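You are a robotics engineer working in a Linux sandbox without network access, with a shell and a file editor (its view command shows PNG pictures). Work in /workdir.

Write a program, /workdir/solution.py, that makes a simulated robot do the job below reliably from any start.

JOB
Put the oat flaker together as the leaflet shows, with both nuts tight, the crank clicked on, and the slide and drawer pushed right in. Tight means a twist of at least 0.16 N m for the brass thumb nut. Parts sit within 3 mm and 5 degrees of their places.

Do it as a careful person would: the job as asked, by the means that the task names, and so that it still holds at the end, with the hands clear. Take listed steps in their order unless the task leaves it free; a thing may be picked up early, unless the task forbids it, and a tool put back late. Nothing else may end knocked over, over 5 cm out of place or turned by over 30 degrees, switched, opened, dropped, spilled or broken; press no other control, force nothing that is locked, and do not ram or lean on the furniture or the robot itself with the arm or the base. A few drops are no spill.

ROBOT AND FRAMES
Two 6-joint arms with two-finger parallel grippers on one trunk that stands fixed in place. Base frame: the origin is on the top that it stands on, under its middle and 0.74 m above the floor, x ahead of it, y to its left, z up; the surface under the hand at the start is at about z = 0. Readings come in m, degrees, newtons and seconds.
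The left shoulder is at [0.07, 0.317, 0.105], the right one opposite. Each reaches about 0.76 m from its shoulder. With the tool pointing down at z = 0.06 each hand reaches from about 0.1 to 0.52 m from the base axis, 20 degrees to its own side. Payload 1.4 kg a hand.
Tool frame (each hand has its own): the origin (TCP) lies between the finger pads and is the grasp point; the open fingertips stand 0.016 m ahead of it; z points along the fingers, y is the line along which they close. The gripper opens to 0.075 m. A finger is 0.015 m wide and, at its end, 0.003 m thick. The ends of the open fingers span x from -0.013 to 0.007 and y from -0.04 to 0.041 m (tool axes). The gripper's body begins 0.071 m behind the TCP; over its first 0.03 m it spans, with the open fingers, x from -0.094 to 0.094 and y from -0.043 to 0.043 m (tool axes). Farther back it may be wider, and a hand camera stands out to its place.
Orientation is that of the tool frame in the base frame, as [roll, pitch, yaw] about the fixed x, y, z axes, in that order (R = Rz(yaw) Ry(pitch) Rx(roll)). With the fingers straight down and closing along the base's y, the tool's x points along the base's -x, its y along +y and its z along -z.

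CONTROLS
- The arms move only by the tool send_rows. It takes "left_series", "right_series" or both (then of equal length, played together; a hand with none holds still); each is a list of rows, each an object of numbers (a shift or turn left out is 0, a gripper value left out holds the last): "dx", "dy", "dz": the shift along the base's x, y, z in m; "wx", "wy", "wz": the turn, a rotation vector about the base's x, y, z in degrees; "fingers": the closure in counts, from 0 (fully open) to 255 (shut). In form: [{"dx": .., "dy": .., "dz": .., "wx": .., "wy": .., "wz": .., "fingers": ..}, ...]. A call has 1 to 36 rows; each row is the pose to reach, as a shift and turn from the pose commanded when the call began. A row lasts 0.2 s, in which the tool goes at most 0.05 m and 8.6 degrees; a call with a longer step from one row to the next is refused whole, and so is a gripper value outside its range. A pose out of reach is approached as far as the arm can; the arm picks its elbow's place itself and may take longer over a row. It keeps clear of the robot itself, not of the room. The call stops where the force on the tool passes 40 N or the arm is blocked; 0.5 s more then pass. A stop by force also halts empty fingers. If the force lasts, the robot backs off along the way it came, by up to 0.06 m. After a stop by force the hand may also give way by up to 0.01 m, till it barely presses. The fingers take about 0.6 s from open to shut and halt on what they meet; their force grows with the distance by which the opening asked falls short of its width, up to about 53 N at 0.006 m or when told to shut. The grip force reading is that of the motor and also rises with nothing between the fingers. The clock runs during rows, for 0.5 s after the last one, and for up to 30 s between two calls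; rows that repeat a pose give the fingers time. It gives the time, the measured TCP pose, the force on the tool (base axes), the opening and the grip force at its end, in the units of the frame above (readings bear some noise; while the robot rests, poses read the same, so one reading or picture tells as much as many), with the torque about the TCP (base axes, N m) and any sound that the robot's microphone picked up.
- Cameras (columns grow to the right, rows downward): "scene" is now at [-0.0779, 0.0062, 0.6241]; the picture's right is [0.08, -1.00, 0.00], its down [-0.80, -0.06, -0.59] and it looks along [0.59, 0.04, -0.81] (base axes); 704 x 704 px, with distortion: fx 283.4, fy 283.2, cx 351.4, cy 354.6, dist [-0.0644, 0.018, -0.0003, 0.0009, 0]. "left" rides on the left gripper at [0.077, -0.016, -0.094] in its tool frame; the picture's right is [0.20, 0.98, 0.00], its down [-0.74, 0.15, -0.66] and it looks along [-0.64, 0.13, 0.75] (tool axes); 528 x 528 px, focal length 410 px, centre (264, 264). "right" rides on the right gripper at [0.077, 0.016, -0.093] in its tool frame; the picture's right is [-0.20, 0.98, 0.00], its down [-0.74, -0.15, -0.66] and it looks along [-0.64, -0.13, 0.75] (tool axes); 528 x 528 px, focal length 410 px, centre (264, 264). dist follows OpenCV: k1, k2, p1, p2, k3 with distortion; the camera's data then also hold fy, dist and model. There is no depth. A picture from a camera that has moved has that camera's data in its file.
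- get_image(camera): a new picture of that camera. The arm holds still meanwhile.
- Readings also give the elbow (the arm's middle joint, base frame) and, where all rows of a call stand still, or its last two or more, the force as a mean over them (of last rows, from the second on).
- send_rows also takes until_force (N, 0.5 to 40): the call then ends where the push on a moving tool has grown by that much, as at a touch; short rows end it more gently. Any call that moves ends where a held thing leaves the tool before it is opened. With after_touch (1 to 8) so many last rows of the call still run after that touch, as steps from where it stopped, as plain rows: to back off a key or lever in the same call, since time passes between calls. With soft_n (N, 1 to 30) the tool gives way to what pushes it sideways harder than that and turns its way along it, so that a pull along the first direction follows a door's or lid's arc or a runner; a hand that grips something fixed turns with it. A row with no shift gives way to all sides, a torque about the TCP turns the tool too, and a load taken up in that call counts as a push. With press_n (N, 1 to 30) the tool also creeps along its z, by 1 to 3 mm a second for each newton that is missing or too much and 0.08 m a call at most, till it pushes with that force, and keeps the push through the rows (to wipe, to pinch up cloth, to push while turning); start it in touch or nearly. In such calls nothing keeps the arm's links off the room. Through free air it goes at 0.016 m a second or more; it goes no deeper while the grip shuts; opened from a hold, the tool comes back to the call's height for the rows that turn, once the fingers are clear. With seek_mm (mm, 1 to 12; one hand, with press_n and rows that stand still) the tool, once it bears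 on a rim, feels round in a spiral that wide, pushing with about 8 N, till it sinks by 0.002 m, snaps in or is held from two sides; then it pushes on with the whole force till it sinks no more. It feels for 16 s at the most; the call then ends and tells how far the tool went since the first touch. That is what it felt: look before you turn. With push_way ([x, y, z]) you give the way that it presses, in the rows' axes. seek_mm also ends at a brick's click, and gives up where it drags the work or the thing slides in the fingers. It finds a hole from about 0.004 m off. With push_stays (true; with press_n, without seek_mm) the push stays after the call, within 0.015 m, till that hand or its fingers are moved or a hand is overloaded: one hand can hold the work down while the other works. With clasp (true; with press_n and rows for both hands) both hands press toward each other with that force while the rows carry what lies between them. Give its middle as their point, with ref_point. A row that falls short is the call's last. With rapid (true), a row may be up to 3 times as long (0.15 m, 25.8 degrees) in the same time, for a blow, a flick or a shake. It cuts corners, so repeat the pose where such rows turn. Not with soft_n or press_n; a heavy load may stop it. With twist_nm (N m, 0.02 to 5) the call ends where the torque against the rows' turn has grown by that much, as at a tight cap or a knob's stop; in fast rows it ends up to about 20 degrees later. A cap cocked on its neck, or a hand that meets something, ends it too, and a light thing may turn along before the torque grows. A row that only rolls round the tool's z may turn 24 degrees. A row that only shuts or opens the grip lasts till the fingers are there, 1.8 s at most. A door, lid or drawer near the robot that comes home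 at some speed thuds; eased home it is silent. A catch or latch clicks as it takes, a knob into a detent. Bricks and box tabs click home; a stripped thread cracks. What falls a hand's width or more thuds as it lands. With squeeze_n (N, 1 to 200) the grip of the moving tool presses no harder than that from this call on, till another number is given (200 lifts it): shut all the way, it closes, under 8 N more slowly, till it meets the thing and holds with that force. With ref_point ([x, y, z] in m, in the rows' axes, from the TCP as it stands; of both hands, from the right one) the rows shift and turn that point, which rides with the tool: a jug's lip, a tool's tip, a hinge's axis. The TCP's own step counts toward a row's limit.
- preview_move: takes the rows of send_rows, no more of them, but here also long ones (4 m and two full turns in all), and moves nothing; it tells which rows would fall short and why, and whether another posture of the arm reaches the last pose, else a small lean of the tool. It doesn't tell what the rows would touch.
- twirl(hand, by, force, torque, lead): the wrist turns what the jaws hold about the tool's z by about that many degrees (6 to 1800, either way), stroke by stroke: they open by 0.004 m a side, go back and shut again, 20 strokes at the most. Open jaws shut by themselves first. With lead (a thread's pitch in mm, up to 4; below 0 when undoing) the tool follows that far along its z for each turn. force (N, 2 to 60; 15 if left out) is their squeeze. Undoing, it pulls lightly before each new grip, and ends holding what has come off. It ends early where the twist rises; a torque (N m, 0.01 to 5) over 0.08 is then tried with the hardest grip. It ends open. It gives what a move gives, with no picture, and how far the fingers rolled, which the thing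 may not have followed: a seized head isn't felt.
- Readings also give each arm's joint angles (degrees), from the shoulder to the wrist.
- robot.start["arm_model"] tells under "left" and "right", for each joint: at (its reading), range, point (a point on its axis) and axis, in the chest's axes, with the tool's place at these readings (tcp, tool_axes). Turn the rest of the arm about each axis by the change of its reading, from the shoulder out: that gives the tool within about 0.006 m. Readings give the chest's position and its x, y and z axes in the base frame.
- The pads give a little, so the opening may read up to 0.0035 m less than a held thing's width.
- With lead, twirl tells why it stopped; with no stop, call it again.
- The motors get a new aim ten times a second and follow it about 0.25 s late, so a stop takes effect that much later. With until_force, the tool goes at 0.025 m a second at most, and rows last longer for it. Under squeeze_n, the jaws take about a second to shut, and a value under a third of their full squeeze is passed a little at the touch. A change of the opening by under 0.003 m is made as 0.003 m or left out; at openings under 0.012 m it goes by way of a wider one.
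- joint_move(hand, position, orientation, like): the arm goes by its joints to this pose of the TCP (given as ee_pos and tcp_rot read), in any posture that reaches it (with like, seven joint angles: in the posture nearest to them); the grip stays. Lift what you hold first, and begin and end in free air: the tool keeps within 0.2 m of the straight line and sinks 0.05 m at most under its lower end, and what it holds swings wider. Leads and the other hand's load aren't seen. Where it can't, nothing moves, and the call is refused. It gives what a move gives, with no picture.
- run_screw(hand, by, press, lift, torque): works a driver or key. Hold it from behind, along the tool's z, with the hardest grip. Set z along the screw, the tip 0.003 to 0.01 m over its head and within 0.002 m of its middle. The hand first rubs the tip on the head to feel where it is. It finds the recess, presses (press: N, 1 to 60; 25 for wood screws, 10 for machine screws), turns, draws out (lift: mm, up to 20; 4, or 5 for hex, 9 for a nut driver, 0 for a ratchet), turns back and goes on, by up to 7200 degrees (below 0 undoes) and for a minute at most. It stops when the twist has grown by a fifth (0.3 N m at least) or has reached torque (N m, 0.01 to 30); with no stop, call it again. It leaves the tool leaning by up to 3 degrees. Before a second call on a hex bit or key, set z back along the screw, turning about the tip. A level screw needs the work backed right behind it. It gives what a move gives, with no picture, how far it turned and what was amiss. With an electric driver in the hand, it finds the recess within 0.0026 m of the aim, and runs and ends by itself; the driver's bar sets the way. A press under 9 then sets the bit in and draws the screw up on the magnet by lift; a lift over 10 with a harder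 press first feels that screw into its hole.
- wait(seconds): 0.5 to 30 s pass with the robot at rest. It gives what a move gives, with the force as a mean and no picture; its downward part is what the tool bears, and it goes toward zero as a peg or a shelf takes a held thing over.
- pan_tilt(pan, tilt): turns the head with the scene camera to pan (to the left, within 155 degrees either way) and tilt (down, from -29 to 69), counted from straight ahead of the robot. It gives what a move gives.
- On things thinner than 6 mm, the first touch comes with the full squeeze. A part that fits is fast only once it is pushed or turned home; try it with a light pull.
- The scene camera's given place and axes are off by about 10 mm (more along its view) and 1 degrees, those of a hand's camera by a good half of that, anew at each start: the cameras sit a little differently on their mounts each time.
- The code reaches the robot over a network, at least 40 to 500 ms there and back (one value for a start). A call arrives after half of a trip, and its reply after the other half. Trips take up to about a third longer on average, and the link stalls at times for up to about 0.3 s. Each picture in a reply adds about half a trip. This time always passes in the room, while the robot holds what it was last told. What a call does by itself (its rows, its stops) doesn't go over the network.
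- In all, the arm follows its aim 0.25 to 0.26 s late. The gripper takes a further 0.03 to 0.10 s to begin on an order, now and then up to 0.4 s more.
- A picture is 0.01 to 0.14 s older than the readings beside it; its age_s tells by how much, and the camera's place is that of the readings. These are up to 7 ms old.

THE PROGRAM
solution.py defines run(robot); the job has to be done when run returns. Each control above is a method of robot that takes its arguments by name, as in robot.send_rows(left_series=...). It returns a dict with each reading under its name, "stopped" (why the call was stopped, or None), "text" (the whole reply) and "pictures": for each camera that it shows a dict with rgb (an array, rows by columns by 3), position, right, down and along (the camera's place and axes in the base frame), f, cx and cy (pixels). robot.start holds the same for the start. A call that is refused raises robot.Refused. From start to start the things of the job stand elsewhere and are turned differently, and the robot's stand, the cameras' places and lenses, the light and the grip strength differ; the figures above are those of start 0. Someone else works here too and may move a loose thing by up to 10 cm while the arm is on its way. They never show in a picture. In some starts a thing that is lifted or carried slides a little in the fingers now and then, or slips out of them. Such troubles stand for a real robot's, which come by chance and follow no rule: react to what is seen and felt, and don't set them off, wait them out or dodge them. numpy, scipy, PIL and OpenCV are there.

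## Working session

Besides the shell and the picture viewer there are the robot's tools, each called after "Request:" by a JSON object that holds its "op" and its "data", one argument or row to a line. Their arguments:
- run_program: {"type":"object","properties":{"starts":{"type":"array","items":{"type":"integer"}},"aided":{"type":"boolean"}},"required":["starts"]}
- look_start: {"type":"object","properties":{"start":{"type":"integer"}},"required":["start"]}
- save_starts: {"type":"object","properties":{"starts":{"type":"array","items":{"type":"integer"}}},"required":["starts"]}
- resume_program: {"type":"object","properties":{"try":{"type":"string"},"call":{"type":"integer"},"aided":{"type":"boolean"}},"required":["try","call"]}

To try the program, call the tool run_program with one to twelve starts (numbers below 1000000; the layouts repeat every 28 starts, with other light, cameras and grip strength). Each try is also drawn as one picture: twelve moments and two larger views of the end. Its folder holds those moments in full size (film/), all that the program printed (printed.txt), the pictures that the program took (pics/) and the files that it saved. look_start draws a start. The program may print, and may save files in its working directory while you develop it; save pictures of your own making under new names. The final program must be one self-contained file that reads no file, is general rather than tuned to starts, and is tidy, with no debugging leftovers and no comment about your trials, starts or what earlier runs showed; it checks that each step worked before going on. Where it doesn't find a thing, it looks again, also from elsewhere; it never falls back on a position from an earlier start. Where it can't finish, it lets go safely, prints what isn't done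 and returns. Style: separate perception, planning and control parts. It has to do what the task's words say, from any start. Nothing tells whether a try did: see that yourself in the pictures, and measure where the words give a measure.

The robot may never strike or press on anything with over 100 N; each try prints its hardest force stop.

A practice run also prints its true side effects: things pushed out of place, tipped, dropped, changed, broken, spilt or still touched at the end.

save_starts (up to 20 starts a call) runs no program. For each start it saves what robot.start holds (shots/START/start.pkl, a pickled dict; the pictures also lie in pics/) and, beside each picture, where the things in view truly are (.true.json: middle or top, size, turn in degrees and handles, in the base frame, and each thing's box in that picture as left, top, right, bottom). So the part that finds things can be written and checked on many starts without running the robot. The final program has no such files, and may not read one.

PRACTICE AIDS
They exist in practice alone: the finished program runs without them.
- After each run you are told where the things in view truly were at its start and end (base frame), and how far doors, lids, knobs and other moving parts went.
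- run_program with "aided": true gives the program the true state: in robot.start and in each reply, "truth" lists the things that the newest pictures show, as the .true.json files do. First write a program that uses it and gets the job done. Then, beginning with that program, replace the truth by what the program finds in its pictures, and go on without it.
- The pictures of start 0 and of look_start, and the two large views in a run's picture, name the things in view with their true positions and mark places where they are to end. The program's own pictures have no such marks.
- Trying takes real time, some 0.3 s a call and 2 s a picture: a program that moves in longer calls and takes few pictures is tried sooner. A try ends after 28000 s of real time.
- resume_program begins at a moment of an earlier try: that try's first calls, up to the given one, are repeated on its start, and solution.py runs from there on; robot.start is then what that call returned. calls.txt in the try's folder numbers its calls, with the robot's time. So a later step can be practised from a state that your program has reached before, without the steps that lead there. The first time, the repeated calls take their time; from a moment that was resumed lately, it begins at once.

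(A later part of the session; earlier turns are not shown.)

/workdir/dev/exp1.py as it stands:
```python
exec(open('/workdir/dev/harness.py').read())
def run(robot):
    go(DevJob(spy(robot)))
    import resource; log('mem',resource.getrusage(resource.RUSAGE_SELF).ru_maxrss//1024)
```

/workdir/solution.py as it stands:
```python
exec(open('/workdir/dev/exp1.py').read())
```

```bash
cd /workdir && python3 dev/build.py && cp solution.py snap/built_s23.py; grep -n -E '#D|\blog\(|\bshow\(|open\(|pickle|truth|/workdir|traceback|imwrite|time\.sleep|TODO|[Tt]rial|start [0-9]|run [0-9]' solution.py; echo "--- comments and prints"; grep -n '#' solution.py | grep -v '# ====' | cut -c1-150; grep -n 'print(' solution.py; python3 -c "
import importlib.util,time
t=time.time(); s=importlib.util.spec_from_file_location('s','solution.py'); m=importlib.util.module_from_spec(s); s.loader.exec_module(m); print('imports in %.1f s'%(time.time()-t), m.run)"; rm -rf __pycache__
```

```text
undefined set()
unused defs set()
unused globals set()
set-only attrs set()
unused local resting {'_place'}
lines 3132 long []
741:        logs = np.log(cv2.GaussianBlur(self.rgb, (0, 0), 0.9) + 10)
1059:    believed, middle, guesses, trials = thing.place, thing.middle, [], []
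1063:        trials.append(Adjustment(world, [picture], {thing: ON_TABLE}, reaches=(12, 9, 6, 4, 3, 2, 2)))
1065:    return max(trials, key=lambda trial: trial.merit(thing), default=None)
1103:    believed, picture, trials = thing.place, pictures[-1], []
1105:        trials.append(Adjustment(world, pictures, {thing: ANYHOW / 4}, [seat.base], (10, 6, 4, 3, 2, 2)))
1106:        if trials[-1].support[thing] > 0.72:
1109:    if max(trial.support[thing] for trial in trials) < 0.5:
1114:            trial = Adjustment(world, pictures, {thing: ANYHOW}, [seat.base], (10, 6, 4, 3, 2, 2))
1115:            trials += [trial] if trial.support[thing] > 0.6 and trial.count[thing] > 80 else []
1117:    return max(trials, key=lambda trial: trial.merit(thing))
1360:                trials = [self._slide(kind.shape, kind.at(spot, yaw, lying), 0.3) for yaw in yaws]
1361:                found += sorted(trials, key=lambda pair: -pair[0])[:3]
--- comments and prints
22:# Geometry.  Poses are 4x4 matrices, lengths are metres and angles are degrees.
98:# Shapes: unions of convex solids, with the points on their edges that a camera can see
227:# The things, in millimetres.  Each is drawn as it sits in the flaker: x to the back, y to the left.
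374:# Kinematics
459:# The world: the kinds of part, the ways to hold them, and where everything is believed to be
696:# Perception: fitting shapes to the edges in pictures
930:# Perception: where the things and the hands are
1239:# Perception: taking stock of the table
1393:# Planning: room around the arms, paths, places to look from, grasps
1396:LINK_SPHERES = np.array([  # link; how far along it and out from it; radius
1923:# Planning: the places of the parts in the flaker, and the ways into them
2131:# Control: one arm, with its friction and its errors made up for
2315:# Control: travelling and looking
2601:# Control: picking up, putting down and putting in
2836:# Control: screwing and pushing home
2993:# The job
3037:            print("Gave up: %s." % trouble)
3038:            print("Not done: %s." % ", ".join(step.title for step in self.steps if not step.done))
3040:            print("The flaker is put together.")
3128:                print("Could not stand clear: %s." % trouble)
imports in 2.2 s <function run at 0x7fe2d5348d60>
```

Request:
{"op": "run_program", "data": {
  "starts": [171,172,173,174,175,176,177,178,179,180,181,182],
  "aided": false
}}

```text
start 171: the program ran to its end; ended at 1412 s after 827 calls; force stops 0; side effects: none; picture: runs/074_start171/film.png
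truly, at the start (base frame, m): bronze bush middle [0.231, 0.101, 0.011], turned 2.0 degrees; bronze bush middle [0.238, 0.043, 0.011], turned 104.0 degrees; bronze bush middle [0.496, 0.362, 0.011], turned -56.0 degrees; bronze bush middle [0.27, 0.147, 0.011], turned -83.0 degrees; long roller middle [0.429, 0.231, 0.024], turned 160.0 degrees; short roller middle [0.49, 0.216, 0.024], turned -20.0 degrees; clear guard middle [0.249, 0.31, 0.035], turned -68.0 degrees; bearing clamp middle [0.289, 0.431, 0.012], turned -130.0 degrees; clear guard middle [0.293, 0.328, 0.035], turned -68.0 degrees; bearing clamp middle [0.248, 0.22, 0.012], turned 113.0 degrees; oat hopper middle [0.507, -0.072, 0.056], turned -128.0 degrees; feed slide middle [0.276, -0.275, 0.009], turned 111.0 degrees; hopper lid middle [0.505, -0.328, 0.02], turned -69.0 degrees; flake drawer middle [0.285, -0.456, 0.029], turned 150.0 degrees; brass thumb nut middle [0.18, -0.137, 0.008], turned -107.0 degrees; brass thumb nut middle [0.102, -0.177, 0.008], turned -73.0 degrees
truly, at the end (base frame, m): bronze bush middle [0.365, 0.051, 0.119], turned 90.0 degrees; bronze bush middle [0.334, 0.051, 0.119], turned -90.0 degrees; long roller middle [0.335, -0.005, 0.119], turned 0.0 degrees; short roller middle [0.366, 0.001, 0.118], turned 0.0 degrees; bearing clamp middle [0.35, -0.051, 0.136], turned -90.0 degrees; clear guard middle [0.312, 0.0, 0.108], turned -90.0 degrees; bearing clamp middle [0.349, 0.051, 0.136], turned 90.0 degrees; oat hopper middle [0.35, 0.001, 0.188], turned -91.0 degrees; feed slide middle [0.339, 0.001, 0.167], turned -91.0 degrees; hopper lid middle [0.35, 0.0, 0.257], turned -1.0 degrees; flake drawer middle [0.33, 0.0, 0.047], turned -90.0 degrees; brass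 thumb nut middle [0.35, 0.051, 0.156], turned -55.0 degrees; brass thumb nut middle [0.35, -0.051, 0.156], turned 41.0 degrees; flaker crank middle [0.333, -0.115, 0.082], turned 180.0 degrees; follower middle [0.275, -0.975, 0.02], turned -90.0 degrees
The flaker is put together.

start 172: the program ran to its end; ended at 1414 s after 863 calls; force stops 0; side effects: none; picture: runs/074_start172/film.png
truly, at the start (base frame, m): bronze bush middle [0.165, -0.062, 0.011], turned 7.0 degrees; bronze bush middle [0.406, 0.225, 0.011], turned -166.0 degrees; bronze bush middle [0.258, 0.507, 0.011], turned 101.0 degrees; bronze bush middle [0.282, 0.255, 0.011], turned -60.0 degrees; long roller middle [0.38, 0.374, 0.024], turned 165.0 degrees; short roller middle [0.442, 0.363, 0.024], turned -15.0 degrees; clear guard middle [0.215, 0.378, 0.035], turned -70.0 degrees; bearing clamp middle [0.368, 0.537, 0.012], turned -116.0 degrees; clear guard middle [0.26, 0.395, 0.035], turned -70.0 degrees; bearing clamp middle [0.449, 0.638, 0.012], turned -30.0 degrees; oat hopper middle [0.594, 0.029, 0.056], turned 141.0 degrees; feed slide middle [0.268, -0.197, 0.009], turned -59.0 degrees; hopper lid middle [0.482, -0.396, 0.02], turned 178.0 degrees; flake drawer middle [0.246, -0.364, 0.029], turned 143.0 degrees; brass thumb nut middle [0.308, -0.024, 0.008], turned 177.0 degrees; brass thumb nut middle [0.248, -0.046, 0.008], turned -76.0 degrees
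truly, at the end (base frame, m): bronze bush middle [0.335, 0.049, 0.119], turned 90.0 degrees; bronze bush middle [0.365, 0.049, 0.119], turned -90.0 degrees; long roller middle [0.335, 0.095, 0.118], turned 0.0 degrees; short roller middle [0.365, 0.099, 0.118], turned 0.0 degrees; bearing clamp middle [0.35, 0.15, 0.136], turned 91.0 degrees; clear guard middle [0.312, 0.1, 0.108], turned 90.0 degrees; bearing clamp middle [0.35, 0.049, 0.136], turned -90.0 degrees; oat hopper middle [0.35, 0.099, 0.188], turned -90.0 degrees; feed slide middle [0.339, 0.099, 0.167], turned -90.0 degrees; hopper lid middle [0.35, 0.099, 0.257], turned -90.0 degrees; flake drawer middle [0.33, 0.101, 0.047], turned -90.0 degrees; brass thumb nut middle [0.35, 0.151, 0.156], turned 134.0 degrees; brass thumb nut middle [0.35, 0.049, 0.156], turned -29.0 degrees; flaker crank middle [0.335, -0.015, 0.081], turned 179.0 degrees; slotted block middle [0.233, 0.385, 0.009], turned -70.0 degrees; follower middle [0.275, -0.875, 0.02], turned -90.0 degrees
The flaker is put together.

start 173: the program ran to its end; ended at 1529 s after 921 calls; force stops 0; side effects: none; picture: runs/074_start173/film.png
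truly, at the start (base frame, m): bronze bush middle [0.141, 0.125, 0.011], turned 119.0 degrees; bronze bush middle [0.196, 0.124, 0.011], turned -42.0 degrees; bronze bush middle [0.46, 0.024, 0.011], turned -19.0 degrees; bronze bush middle [0.52, 0.269, 0.011], turned 163.0 degrees; long roller middle [0.379, 0.205, 0.024], turned 170.0 degrees; short roller middle [0.441, 0.2, 0.024], turned -10.0 degrees; clear guard middle [0.254, 0.311, 0.035], turned -116.0 degrees; bearing clamp middle [0.522, 0.086, 0.012], turned -7.0 degrees; clear guard middle [0.297, 0.29, 0.035], turned -116.0 degrees; bearing clamp middle [0.486, 0.455, 0.012], turned -92.0 degrees; oat hopper middle [0.609, -0.131, 0.056], turned 101.0 degrees; feed slide middle [0.39, -0.192, 0.009], turned -82.0 degrees; hopper lid middle [0.534, -0.346, 0.02], turned -87.0 degrees; flake drawer middle [0.367, -0.449, 0.029], turned 60.0 degrees; brass thumb nut middle [0.247, -0.266, 0.008], turned -16.0 degrees; brass thumb nut middle [0.14, -0.185, 0.008], turned -161.0 degrees
truly, at the end (base frame, m): bronze bush middle [0.365, 0.051, 0.119], turned 90.0 degrees; long roller middle [0.334, -0.005, 0.118], turned 0.0 degrees; short roller middle [0.365, 0.0, 0.118], turned 0.0 degrees; clear guard middle [0.312, 0.0, 0.108], turned 90.0 degrees; bearing clamp middle [0.349, 0.051, 0.136], turned 90.0 degrees; bearing clamp middle [0.35, -0.05, 0.136], turned -90.0 degrees; oat hopper middle [0.349, 0.0, 0.188], turned -90.0 degrees; feed slide middle [0.338, 0.0, 0.167], turned -90.0 degrees; hopper lid middle [0.349, 0.0, 0.257], turned 0.0 degrees; flake drawer middle [0.33, 0.0, 0.047], turned -90.0 degrees; brass thumb nut middle [0.35, -0.051, 0.156], turned 12.0 degrees; brass thumb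 nut middle [0.35, 0.051, 0.156], turned -118.0 degrees; flaker crank middle [0.335, -0.115, 0.081], turned 0.0 degrees; follower middle [0.275, -0.975, 0.02], turned -90.0 degrees
The flaker is put together.

start 174: the program ran to its end; ended at 1684 s after 1022 calls; force stops 0; side effects: none; picture: runs/074_start174/film.png
truly, at the start (base frame, m): bronze bush middle [0.233, 0.066, 0.011], turned 162.0 degrees; bronze bush middle [0.414, 0.45, 0.011], turned -173.0 degrees; bronze bush middle [0.122, 0.205, 0.011], turned -66.0 degrees; bronze bush middle [0.235, 0.236, 0.011], turned -50.0 degrees; long roller middle [0.433, 0.16, 0.024], turned -165.0 degrees; short roller middle [0.492, 0.182, 0.024], turned 15.0 degrees; clear guard middle [0.277, 0.367, 0.035], turned -114.0 degrees; clear guard middle [0.321, 0.348, 0.035], turned -114.0 degrees; bearing clamp middle [0.472, 0.496, 0.012], turned -176.0 degrees; oat hopper middle [0.522, -0.16, 0.056], turned -5.0 degrees; feed slide middle [0.231, -0.265, 0.009], turned 75.0 degrees; hopper lid middle [0.428, -0.457, 0.02], turned -90.0 degrees; flake drawer middle [0.225, -0.445, 0.029], turned 15.0 degrees; brass thumb nut middle [0.121, -0.002, 0.008], turned -150.0 degrees; brass thumb nut middle [0.164, -0.18, 0.008], turned -147.0 degrees; flaker crank middle [0.296, -0.152, 0.01], turned -6.0 degrees
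truly, at the end (base frame, m): bronze bush middle [0.365, 0.051, 0.119], turned -90.0 degrees; bronze bush middle [0.334, -0.051, 0.119], turned 90.0 degrees; long roller middle [0.334, -0.006, 0.118], turned -1.0 degrees; short roller middle [0.365, 0.001, 0.118], turned 0.0 degrees; clear guard middle [0.312, 0.0, 0.108], turned 90.0 degrees; bearing clamp middle [0.35, -0.051, 0.136], turned -90.0 degrees; bearing clamp middle [0.35, 0.052, 0.136], turned 90.0 degrees; oat hopper middle [0.35, 0.001, 0.188], turned -90.0 degrees; feed slide middle [0.339, 0.001, 0.167], turned -90.0 degrees; hopper lid middle [0.35, 0.0, 0.257], turned 0.0 degrees; flake drawer middle [0.33, 0.0, 0.047], turned -90.0 degrees; brass thumb nut middle [0.35, 0.051, 0.156], turned -84.0 degrees; brass thumb nut middle [0.35, -0.051, 0.156], turned -94.0 degrees; flaker crank middle [0.334, -0.115, 0.081], turned 1.0 degrees; slotted block middle [0.297, 0.359, 0.009], turned -114.0 degrees; follower middle [0.275, -0.975, 0.02], turned -90.0 degrees
The flaker is put together.

start 175: the program ran to its end; ended at 1831 s after 891 calls; force stops 0; side effects: none; picture: runs/074_start175/film.png
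truly, at the start (base frame, m): bronze bush middle [0.098, 0.179, 0.011], turned 100.0 degrees; bronze bush middle [0.566, -0.071, 0.011], turned 136.0 degrees; bronze bush middle [0.476, -0.144, 0.011], turned -36.0 degrees; bronze bush middle [0.179, 0.03, 0.011], turned -70.0 degrees; long roller middle [0.406, 0.099, 0.024], turned 155.0 degrees; short roller middle [0.465, 0.079, 0.024], turned -25.0 degrees; clear guard middle [0.28, 0.26, 0.035], turned -66.0 degrees; bearing clamp middle [0.446, 0.295, 0.012], turned -116.0 degrees; clear guard middle [0.324, 0.28, 0.035], turned -66.0 degrees; bearing clamp middle [0.188, 0.142, 0.012], turned -34.0 degrees; oat hopper middle [0.573, -0.315, 0.056], turned -139.0 degrees; feed slide middle [0.3, -0.378, 0.009], turned -65.0 degrees; hopper lid middle [0.464, -0.536, 0.02], turned -58.0 degrees; flake drawer middle [0.193, -0.555, 0.029], turned 34.0 degrees; brass thumb nut middle [0.246, -0.184, 0.008], turned -26.0 degrees; brass thumb nut middle [0.277, -0.256, 0.008], turned 108.0 degrees
truly, at the end (base frame, m): bronze bush middle [0.335, -0.049, 0.119], turned 90.0 degrees; bronze bush middle [0.365, -0.049, 0.119], turned -90.0 degrees; long roller middle [0.335, -0.105, 0.118], turned 0.0 degrees; short roller middle [0.365, -0.1, 0.118], turned 0.0 degrees; bearing clamp middle [0.349, -0.151, 0.136], turned -90.0 degrees; clear guard middle [0.312, -0.1, 0.108], turned -90.0 degrees; bearing clamp middle [0.349, -0.049, 0.136], turned -90.0 degrees; oat hopper middle [0.351, -0.099, 0.188], turned -90.0 degrees; feed slide middle [0.339, -0.098, 0.167], turned -90.0 degrees; hopper lid middle [0.35, -0.098, 0.257], turned 0.0 degrees; flake drawer middle [0.33, -0.1, 0.047], turned -90.0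 degrees; brass thumb nut middle [0.35, -0.049, 0.156], turned -35.0 degrees; flaker crank middle [0.335, -0.215, 0.081], turned 166.0 degrees
The flaker is put together.

start 176: the program ran to its end; ended at 1322 s after 803 calls; force stops 0; side effects: none; picture: runs/074_start176/film.png
truly, at the start (base frame, m): bronze bush middle [0.437, 0.125, 0.011], turned -43.0 degrees; bronze bush middle [0.449, 0.473, 0.011], turned 40.0 degrees; bronze bush middle [0.451, -0.136, 0.011], turned -96.0 degrees; bronze bush middle [0.384, 0.405, 0.011], turned 69.0 degrees; long roller middle [0.393, 0.259, 0.024], turned 160.0 degrees; short roller middle [0.453, 0.244, 0.024], turned -20.0 degrees; clear guard middle [0.236, 0.263, 0.035], turned -60.0 degrees; bearing clamp middle [0.293, 0.396, 0.012], turned -78.0 degrees; clear guard middle [0.277, 0.288, 0.035], turned -60.0 degrees; oat hopper middle [0.589, -0.246, 0.056], turned -78.0 degrees; feed slide middle [0.38, -0.26, 0.009], turned -100.0 degrees; hopper lid middle [0.472, -0.437, 0.02], turned -170.0 degrees; flake drawer middle [0.294, -0.432, 0.029], turned -138.0 degrees; brass thumb nut middle [0.243, -0.241, 0.008], turned -57.0 degrees; brass thumb nut middle [0.188, -0.235, 0.008], turned -80.0 degrees; flaker crank middle [0.306, -0.165, 0.01], turned 6.0 degrees
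truly, at the end (base frame, m): bronze bush middle [0.365, 0.051, 0.119], turned -90.0 degrees; long roller middle [0.334, -0.006, 0.118], turned 0.0 degrees; short roller middle [0.365, 0.001, 0.118], turned 0.0 degrees; bearing clamp middle [0.349, 0.052, 0.136], turned -90.0 degrees; clear guard middle [0.312, 0.0, 0.108], turned -90.0 degrees; bearing clamp middle [0.35, -0.05, 0.136], turned 90.0 degrees; oat hopper middle [0.351, 0.0, 0.188], turned -90.0 degrees; feed slide middle [0.339, -0.001, 0.167], turned -90.0 degrees; hopper lid middle [0.351, -0.001, 0.257], turned -90.0 degrees; flake drawer middle [0.33, 0.0, 0.047], turned -90.0 degrees; brass thumb nut middle [0.35, 0.051, 0.156], turned -38.0 degrees; brass thumb nut middle [0.35, -0.051, 0.156], turned 9.0 degrees; flaker crank middle [0.334, -0.116, 0.081], turned 4.0 degrees; follower middle [0.275, -0.975, 0.02], turned -90.0 degrees
The flaker is put together.

start 177: the program ran to its end; ended at 1701 s after 895 calls; force stops 0; side effects: none; picture: runs/074_start177/film.png
truly, at the start (base frame, m): bronze bush middle [0.431, -0.014, 0.011], turned 15.0 degrees; bronze bush middle [0.305, 0.279, 0.011], turned -137.0 degrees; bronze bush middle [0.151, 0.254, 0.011], turned -170.0 degrees; long roller middle [0.403, 0.285, 0.024], turned -160.0 degrees; short roller middle [0.46, 0.312, 0.024], turned 20.0 degrees; clear guard middle [0.253, 0.402, 0.035], turned -111.0 degrees; bearing clamp middle [0.448, 0.46, 0.012], turned 14.0 degrees; clear guard middle [0.298, 0.385, 0.035], turned -111.0 degrees; bearing clamp middle [0.14, 0.491, 0.012], turned -150.0 degrees; oat hopper middle [0.597, 0.061, 0.056], turned 45.0 degrees; feed slide middle [0.284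, -0.229, 0.009], turned 54.0 degrees; hopper lid middle [0.508, -0.235, 0.02], turned 66.0 degrees; flake drawer middle [0.309, -0.385, 0.029], turned 5.0 degrees; brass thumb nut middle [0.188, 0.101, 0.008], turned -28.0 degrees; brass thumb nut middle [0.192, 0.002, 0.008], turned 96.0 degrees; flaker crank middle [0.283, -0.03, 0.01], turned -25.0 degrees
truly, at the end (base frame, m): bronze bush middle [0.335, 0.049, 0.119], turned -90.0 degrees; bronze bush middle [0.365, 0.049, 0.119], turned -90.0 degrees; long roller middle [0.335, 0.095, 0.118], turned 1.0 degrees; short roller middle [0.365, 0.1, 0.119], turned 0.0 degrees; clear guard middle [0.312, 0.1, 0.108], turned 90.0 degrees; bearing clamp middle [0.349, 0.15, 0.136], turned -90.0 degrees; bearing clamp middle [0.349, 0.049, 0.136], turned 90.0 degrees; oat hopper middle [0.35, 0.099, 0.188], turned -90.0 degrees; feed slide middle [0.339, 0.099, 0.167], turned -90.0 degrees; hopper lid middle [0.35, 0.098, 0.257], turned 90.0 degrees; flake drawer middle [0.33, 0.1, 0.047], turned -90.0 degrees; brass thumb nut middle [0.35, 0.151, 0.156], turned 21.0 degrees; brass thumb nut middle [0.35, 0.049, 0.156], turned 131.0 degrees; flaker crank middle [0.336, -0.015, 0.081], turned 2.0 degrees; follower middle [0.275, -0.875, 0.02], turned -90.0 degrees; slotted block middle [0.273, 0.393, 0.009], turned -112.0 degrees
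The flaker is put together.

start 178: the program ran to its end; ended at 1752 s after 967 calls; force stops 0; side effects: none; picture: runs/074_start178/film.png
truly, at the start (base frame, m): bronze bush middle [0.413, 0.337, 0.011], turned -59.0 degrees; bronze bush middle [0.228, 0.097, 0.011], turned 179.0 degrees; bronze bush middle [0.478, -0.035, 0.011], turned -59.0 degrees; bronze bush middle [0.197, 0.0, 0.011], turned 48.0 degrees; long roller middle [0.454, 0.15, 0.024], turned -174.0 degrees; short roller middle [0.516, 0.162, 0.024], turned 6.0 degrees; clear guard middle [0.33, 0.237, 0.035], turned -79.0 degrees; clear guard middle [0.377, 0.247, 0.035], turned -79.0 degrees; bearing clamp middle [0.498, 0.338, 0.012], turned 158.0 degrees; oat hopper middle [0.492, -0.168, 0.056], turned 150.0 degrees; feed slide middle [0.211, -0.377, 0.009], turned -71.0 degrees; hopper lid middle [0.466, -0.366, 0.02], turned -93.0 degrees; flake drawer middle [0.256, -0.542, 0.029], turned -48.0 degrees; brass thumb nut middle [0.092, -0.085, 0.008], turned -55.0 degrees; brass thumb nut middle [0.282, -0.11, 0.008], turned 71.0 degrees; flaker crank middle [0.33, -0.2, 0.01], turned -2.0 degrees
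truly, at the end (base frame, m): bronze bush middle [0.334, 0.051, 0.119], turned -90.0 degrees; bronze bush middle [0.366, 0.051, 0.119], turned 90.0 degrees; long roller middle [0.335, -0.006, 0.119], turned 1.0 degrees; short roller middle [0.365, 0.001, 0.118], turned 0.0 degrees; bearing clamp middle [0.35, -0.051, 0.136], turned 90.0 degrees; clear guard middle [0.312, 0.0, 0.108], turned -90.0 degrees; bearing clamp middle [0.349, 0.051, 0.136], turned 90.0 degrees; oat hopper middle [0.35, 0.0, 0.188], turned -91.0 degrees; feed slide middle [0.338, 0.0, 0.167], turned -91.0 degrees; hopper lid middle [0.349, 0.0, 0.257], turned 0.0 degrees; flake drawer middle [0.33, 0.0, 0.047], turned -90.0 degrees; brass thumb nut middle [0.35, -0.051, 0.156], turned -69.0 degrees; brass thumb nut middle [0.35, 0.051, 0.156], turned 95.0 degrees; flaker crank middle [0.337, -0.115, 0.082], turned 1.0 degrees; follower middle [0.275, -0.975, 0.02], turned -90.0 degrees
The flaker is put together.

start 179: the program ran to its end; ended at 1513 s after 896 calls; force stops 0; side effects: none; picture: runs/074_start179/film.png
truly, at the start (base frame, m): bronze bush middle [0.309, 0.017, 0.011], turned -19.0 degrees; bronze bush middle [0.221, 0.162, 0.011], turned -131.0 degrees; bronze bush middle [0.311, 0.292, 0.011], turned 97.0 degrees; bronze bush middle [0.189, -0.083, 0.011], turned 166.0 degrees; long roller middle [0.445, 0.142, 0.024], turned 177.0 degrees; short roller middle [0.508, 0.144, 0.024], turned -3.0 degrees; clear guard middle [0.328, 0.192, 0.035], turned -107.0 degrees; bearing clamp middle [0.487, 0.301, 0.012], turned 40.0 degrees; clear guard middle [0.374, 0.179, 0.035], turned -107.0 degrees; bearing clamp middle [0.085, 0.141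, 0.012], turned 100.0 degrees; oat hopper middle [0.612, -0.171, 0.056], turned 150.0 degrees; feed slide middle [0.403, -0.39, 0.009], turned -144.0 degrees; hopper lid middle [0.59, -0.439, 0.02], turned -69.0 degrees; flake drawer middle [0.193, -0.479, 0.029], turned 145.0 degrees; brass thumb nut middle [0.205, -0.232, 0.008], turned -34.0 degrees; brass thumb nut middle [0.235, -0.179, 0.008], turned -16.0 degrees
truly, at the end (base frame, m): bronze bush middle [0.365, -0.049, 0.119], turned -90.0 degrees; bronze bush middle [0.335, -0.049, 0.119], turned 90.0 degrees; long roller middle [0.335, -0.105, 0.118], turned 0.0 degrees; short roller middle [0.365, -0.1, 0.118], turned 0.0 degrees; clear guard middle [0.312, -0.1, 0.108], turned -90.0 degrees; bearing clamp middle [0.35, -0.15, 0.136], turned 90.0 degrees; bearing clamp middle [0.349, -0.049, 0.136], turned -90.0 degrees; oat hopper middle [0.35, -0.099, 0.188], turned -90.0 degrees; feed slide middle [0.339, -0.099, 0.167], turned -89.0 degrees; hopper lid middle [0.35, -0.099, 0.257], turned 0.0 degrees; flake drawer middle [0.33, -0.1, 0.047], turned -90.0 degrees; brass thumb nut middle [0.35, -0.049, 0.156], turned 23.0 degrees; flaker crank middle [0.334, -0.215, 0.081], turned 7.0 degrees
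The flaker is put together.

start 180: the program ran to its end; ended at 1636 s after 997 calls; force stops 0; side effects: none; picture: runs/074_start180/film.png
truly, at the start (base frame, m): bronze bush middle [0.101, 0.066, 0.011], turned -95.0 degrees; bronze bush middle [0.474, -0.126, 0.011], turned -31.0 degrees; bronze bush middle [0.233, 0.14, 0.011], turned 89.0 degrees; bronze bush middle [0.234, 0.067, 0.011], turned 81.0 degrees; long roller middle [0.403, 0.058, 0.024], turned -145.0 degrees; short roller middle [0.451, 0.098, 0.024], turned 35.0 degrees; clear guard middle [0.365, 0.296, 0.035], turned -79.0 degrees; bearing clamp middle [0.19, 0.229, 0.012], turned -107.0 degrees; clear guard middle [0.412, 0.306, 0.035], turned -79.0 degrees; bearing clamp middle [0.489, 0.359, 0.012], turned -132.0 degrees; oat hopper middle [0.592, -0.155, 0.056], turned -119.0 degrees; feed slide middle [0.338, -0.345, 0.009], turned 100.0 degrees; hopper lid middle [0.582, -0.341, 0.02], turned -35.0 degrees; flake drawer middle [0.382, -0.509, 0.029], turned -126.0 degrees; brass thumb nut middle [0.149, -0.184, 0.008], turned 10.0 degrees; flaker crank middle [0.294, -0.246, 0.01], turned -9.0 degrees
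truly, at the end (base frame, m): bronze bush middle [0.366, -0.049, 0.119], turned -90.0 degrees; bronze bush middle [0.335, -0.049, 0.119], turned 90.0 degrees; long roller middle [0.335, -0.105, 0.118], turned 0.0 degrees; short roller middle [0.365, -0.1, 0.119], turned 0.0 degrees; bearing clamp middle [0.35, -0.05, 0.136], turned -89.0 degrees; clear guard middle [0.312, -0.1, 0.108], turned -90.0 degrees; bearing clamp middle [0.35, -0.151, 0.136], turned 90.0 degrees; oat hopper middle [0.351, -0.1, 0.188], turned -90.0 degrees; feed slide middle [0.339, -0.099, 0.167], turned -90.0 degrees; hopper lid middle [0.351, -0.099, 0.257], turned 0.0 degrees; flake drawer middle [0.33, -0.1, 0.047], turned -90.0 degrees; brass thumb nut middle [0.35, -0.049, 0.156], turned 44.0 degrees; flaker crank middle [0.336, -0.215, 0.081], turned 1.0 degrees
The flaker is put together.

start 181: the program ran to its end; ended at 1526 s after 885 calls; force stops 0; side effects: none; picture: runs/074_start181/film.png
truly, at the start (base frame, m): bronze bush middle [0.219, 0.042, 0.011], turned 91.0 degrees; bronze bush middle [0.295, 0.146, 0.011], turned -124.0 degrees; bronze bush middle [0.273, 0.378, 0.011], turned 135.0 degrees; bronze bush middle [0.443, -0.021, 0.011], turned -45.0 degrees; long roller middle [0.432, 0.161, 0.024], turned -180.0 degrees; short roller middle [0.494, 0.167, 0.024], turned 0.0 degrees; clear guard middle [0.19, 0.23, 0.035], turned -121.0 degrees; bearing clamp middle [0.337, 0.287, 0.012], turned 112.0 degrees; clear guard middle [0.231, 0.205, 0.035], turned -121.0 degrees; bearing clamp middle [0.4, 0.358, 0.012], turned 110.0 degrees; oat hopper middle [0.495, -0.298, 0.056], turned -173.0 degrees; feed slide middle [0.197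, -0.317, 0.009], turned -57.0 degrees; hopper lid middle [0.437, -0.522, 0.02], turned -17.0 degrees; flake drawer middle [0.139, -0.477, 0.029], turned 83.0 degrees; brass thumb nut middle [0.214, -0.157, 0.008], turned -56.0 degrees; brass thumb nut middle [0.156, -0.238, 0.008], turned -135.0 degrees
truly, at the end (base frame, m): bronze bush middle [0.334, -0.049, 0.119], turned -90.0 degrees; bronze bush middle [0.365, -0.049, 0.119], turned 90.0 degrees; long roller middle [0.335, -0.106, 0.118], turned 1.0 degrees; short roller middle [0.365, -0.099, 0.119], turned 0.0 degrees; clear guard middle [0.312, -0.1, 0.108], turned 90.0 degrees; bearing clamp middle [0.35, -0.049, 0.136], turned 90.0 degrees; bearing clamp middle [0.35, -0.151, 0.136], turned -90.0 degrees; oat hopper middle [0.351, -0.099, 0.188], turned -90.0 degrees; feed slide middle [0.339, -0.099, 0.167], turned -90.0 degrees; hopper lid middle [0.351, -0.099, 0.257], turned 90.0 degrees; flake drawer middle [0.33, -0.099, 0.047], turned -90.0 degrees; brass thumb nut middle [0.35, -0.049, 0.156], turned -27.0 degrees; flaker crank middle [0.336, -0.216, 0.081], turned 3.0 degrees
The flaker is put together.

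start 182: the program ran to its end; ended at 1430 s after 890 calls; force stops 0; side effects: none; picture: runs/074_start182/film.png
truly, at the start (base frame, m): bronze bush middle [0.221, 0.018, 0.011], turned 155.0 degrees; bronze bush middle [0.202, 0.104, 0.011], turned -105.0 degrees; bronze bush middle [0.518, 0.112, 0.011], turned -46.0 degrees; bronze bush middle [0.54, 0.027, 0.011], turned 53.0 degrees; long roller middle [0.399, 0.228, 0.024], turned -151.0 degrees; short roller middle [0.45, 0.264, 0.024], turned 29.0 degrees; clear guard middle [0.228, 0.275, 0.035], turned -73.0 degrees; bearing clamp middle [0.458, 0.476, 0.012], turned -67.0 degrees; clear guard middle [0.274, 0.289, 0.035], turned -73.0 degrees; bearing clamp middle [0.357, 0.47, 0.012], turned -175.0 degrees; oat hopper middle [0.609, -0.094, 0.056], turned -157.0 degrees; feed slide middle [0.304, -0.319, 0.009], turned -170.0 degrees; hopper lid middle [0.482, -0.366, 0.02], turned -90.0 degrees; flake drawer middle [0.168, -0.423, 0.029], turned 47.0 degrees; brass thumb nut middle [0.191, -0.055, 0.008], turned 87.0 degrees; brass thumb nut middle [0.111, -0.17, 0.008], turned 59.0 degrees
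truly, at the end (base frame, m): bronze bush middle [0.365, 0.051, 0.119], turned -90.0 degrees; long roller middle [0.334, -0.006, 0.118], turned 0.0 degrees; short roller middle [0.365, 0.0, 0.118], turned 0.0 degrees; clear guard middle [0.312, 0.0, 0.108], turned -90.0 degrees; bearing clamp middle [0.35, -0.051, 0.136], turned -89.0 degrees; bearing clamp middle [0.35, 0.052, 0.136], turned 90.0 degrees; oat hopper middle [0.35, 0.0, 0.188], turned -90.0 degrees; feed slide middle [0.339, -0.001, 0.167], turned -90.0 degrees; hopper lid middle [0.351, -0.001, 0.257], turned 0.0 degrees; flake drawer middle [0.33, 0.0, 0.047], turned -90.0 degrees; brass thumb nut middle [0.35, 0.051, 0.156], turned 138.0 degrees; brass thumb nut middle [0.35, -0.051, 0.156], turned 110.0 degrees; flaker crank middle [0.334, -0.115, 0.081], turned 1.0 degrees; follower middle [0.275, -0.975, 0.02], turned -90.0 degrees
The flaker is put together.
```

```bash
cd /workdir && cmp solution.py snap/built_s23.py && echo same; wc -l solution.py; ls runs | tail -30; ls runs/074_start171 runs/074_start171/film; cat runs/074_start171/printed.txt
```

```text
same
3132 solution.py
072_start156
072_start157
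072_start158
072_start159
072_start160
072_start161
073_start154
073_start160
073_start161
073_start162
073_start163
073_start164
073_start165
073_start166
073_start167
073_start168
073_start169
073_start170
074_start171
074_start172
074_start173
074_start174
074_start175
074_start176
074_start177
074_start178
074_start179
074_start180
074_start181
074_start182
runs/074_start171:
calls.txt
film
film.png
pics
printed.txt
solution.py

runs/074_start171/film:
00_0s.png
01_53s.png
02_90s.png
03_149s.png
04_248s.png
05_342s.png
06_521s.png
07_682s.png
08_844s.png
09_1023s.png
10_1198s.png
11_1412s.png
The flaker is put together.
```

```bash
cd /workdir && python3 -c "
from PIL import Image, ImageDraw
import glob
ds=sorted(glob.glob('runs/074_start*'))
ims=[]
for d in ds:
    f=sorted(glob.glob(d+'/film/11_*.png'))[0]
    im=Image.open(f).convert('RGB')
    print(d,im.size,open(d+'/printed.txt').read().strip()[:200])
    im=im.resize((480,int(480*im.size[1]/im.size[0])))
    ImageDraw.Draw(im).text((5,5),d[-8:],fill=(255,0,0))
    ims.append(im)
w,h=ims[0].size
s=Image.new('RGB',(w*4,h*3))
for i,im in enumerate(ims): s.paste(im,((i%4)*w,(i//4)*h))
s.save('sheet074_end.png')
"
for d in runs/074_start*; do cmp $d/solution.py solution.py; echo $d $(wc -l < $d/calls.txt); done; head -20 runs/074_start171/calls.txt
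```

```text
runs/074_start171 (640, 400) The flaker is put together.
runs/074_start172 (640, 400) The flaker is put together.
runs/074_start173 (640, 400) The flaker is put together.
runs/074_start174 (640, 400) The flaker is put together.
runs/074_start175 (640, 400) The flaker is put together.
runs/074_start176 (640, 400) The flaker is put together.
runs/074_start177 (640, 400) The flaker is put together.
runs/074_start178 (640, 400) The flaker is put together.
runs/074_start179 (640, 400) The flaker is put together.
runs/074_start180 (640, 400) The flaker is put together.
runs/074_start181 (640, 400) The flaker is put together.
runs/074_start182 (640, 400) The flaker is put together.
runs/074_start171 827
runs/074_start172 863
runs/074_start173 921
runs/074_start174 1022
runs/074_start175 891
runs/074_start176 803
runs/074_start177 895
runs/074_start178 967
runs/074_start179 896
runs/074_start180 997
runs/074_start181 885
runs/074_start182 890
1 2.8 s send_rows
2 3.0 s preview_move
3 7.6 s send_rows
4 8.5 s joint_move
5 11.3 s send_rows
6 11.5 s preview_move
7 16.2 s send_rows
8 17.1 s joint_move
9 18.2 s pan_tilt
10 18.4 s get_image
11 24.6 s preview_move
12 30.7 s send_rows
13 30.8 s get_image
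14 31.3 s get_image
15 32.0 s preview_move
16 34.2 s send_rows
17 34.4 s get_image
18 35.0 s preview_move
19 37.3 s send_rows
20 37.4 s get_image
```

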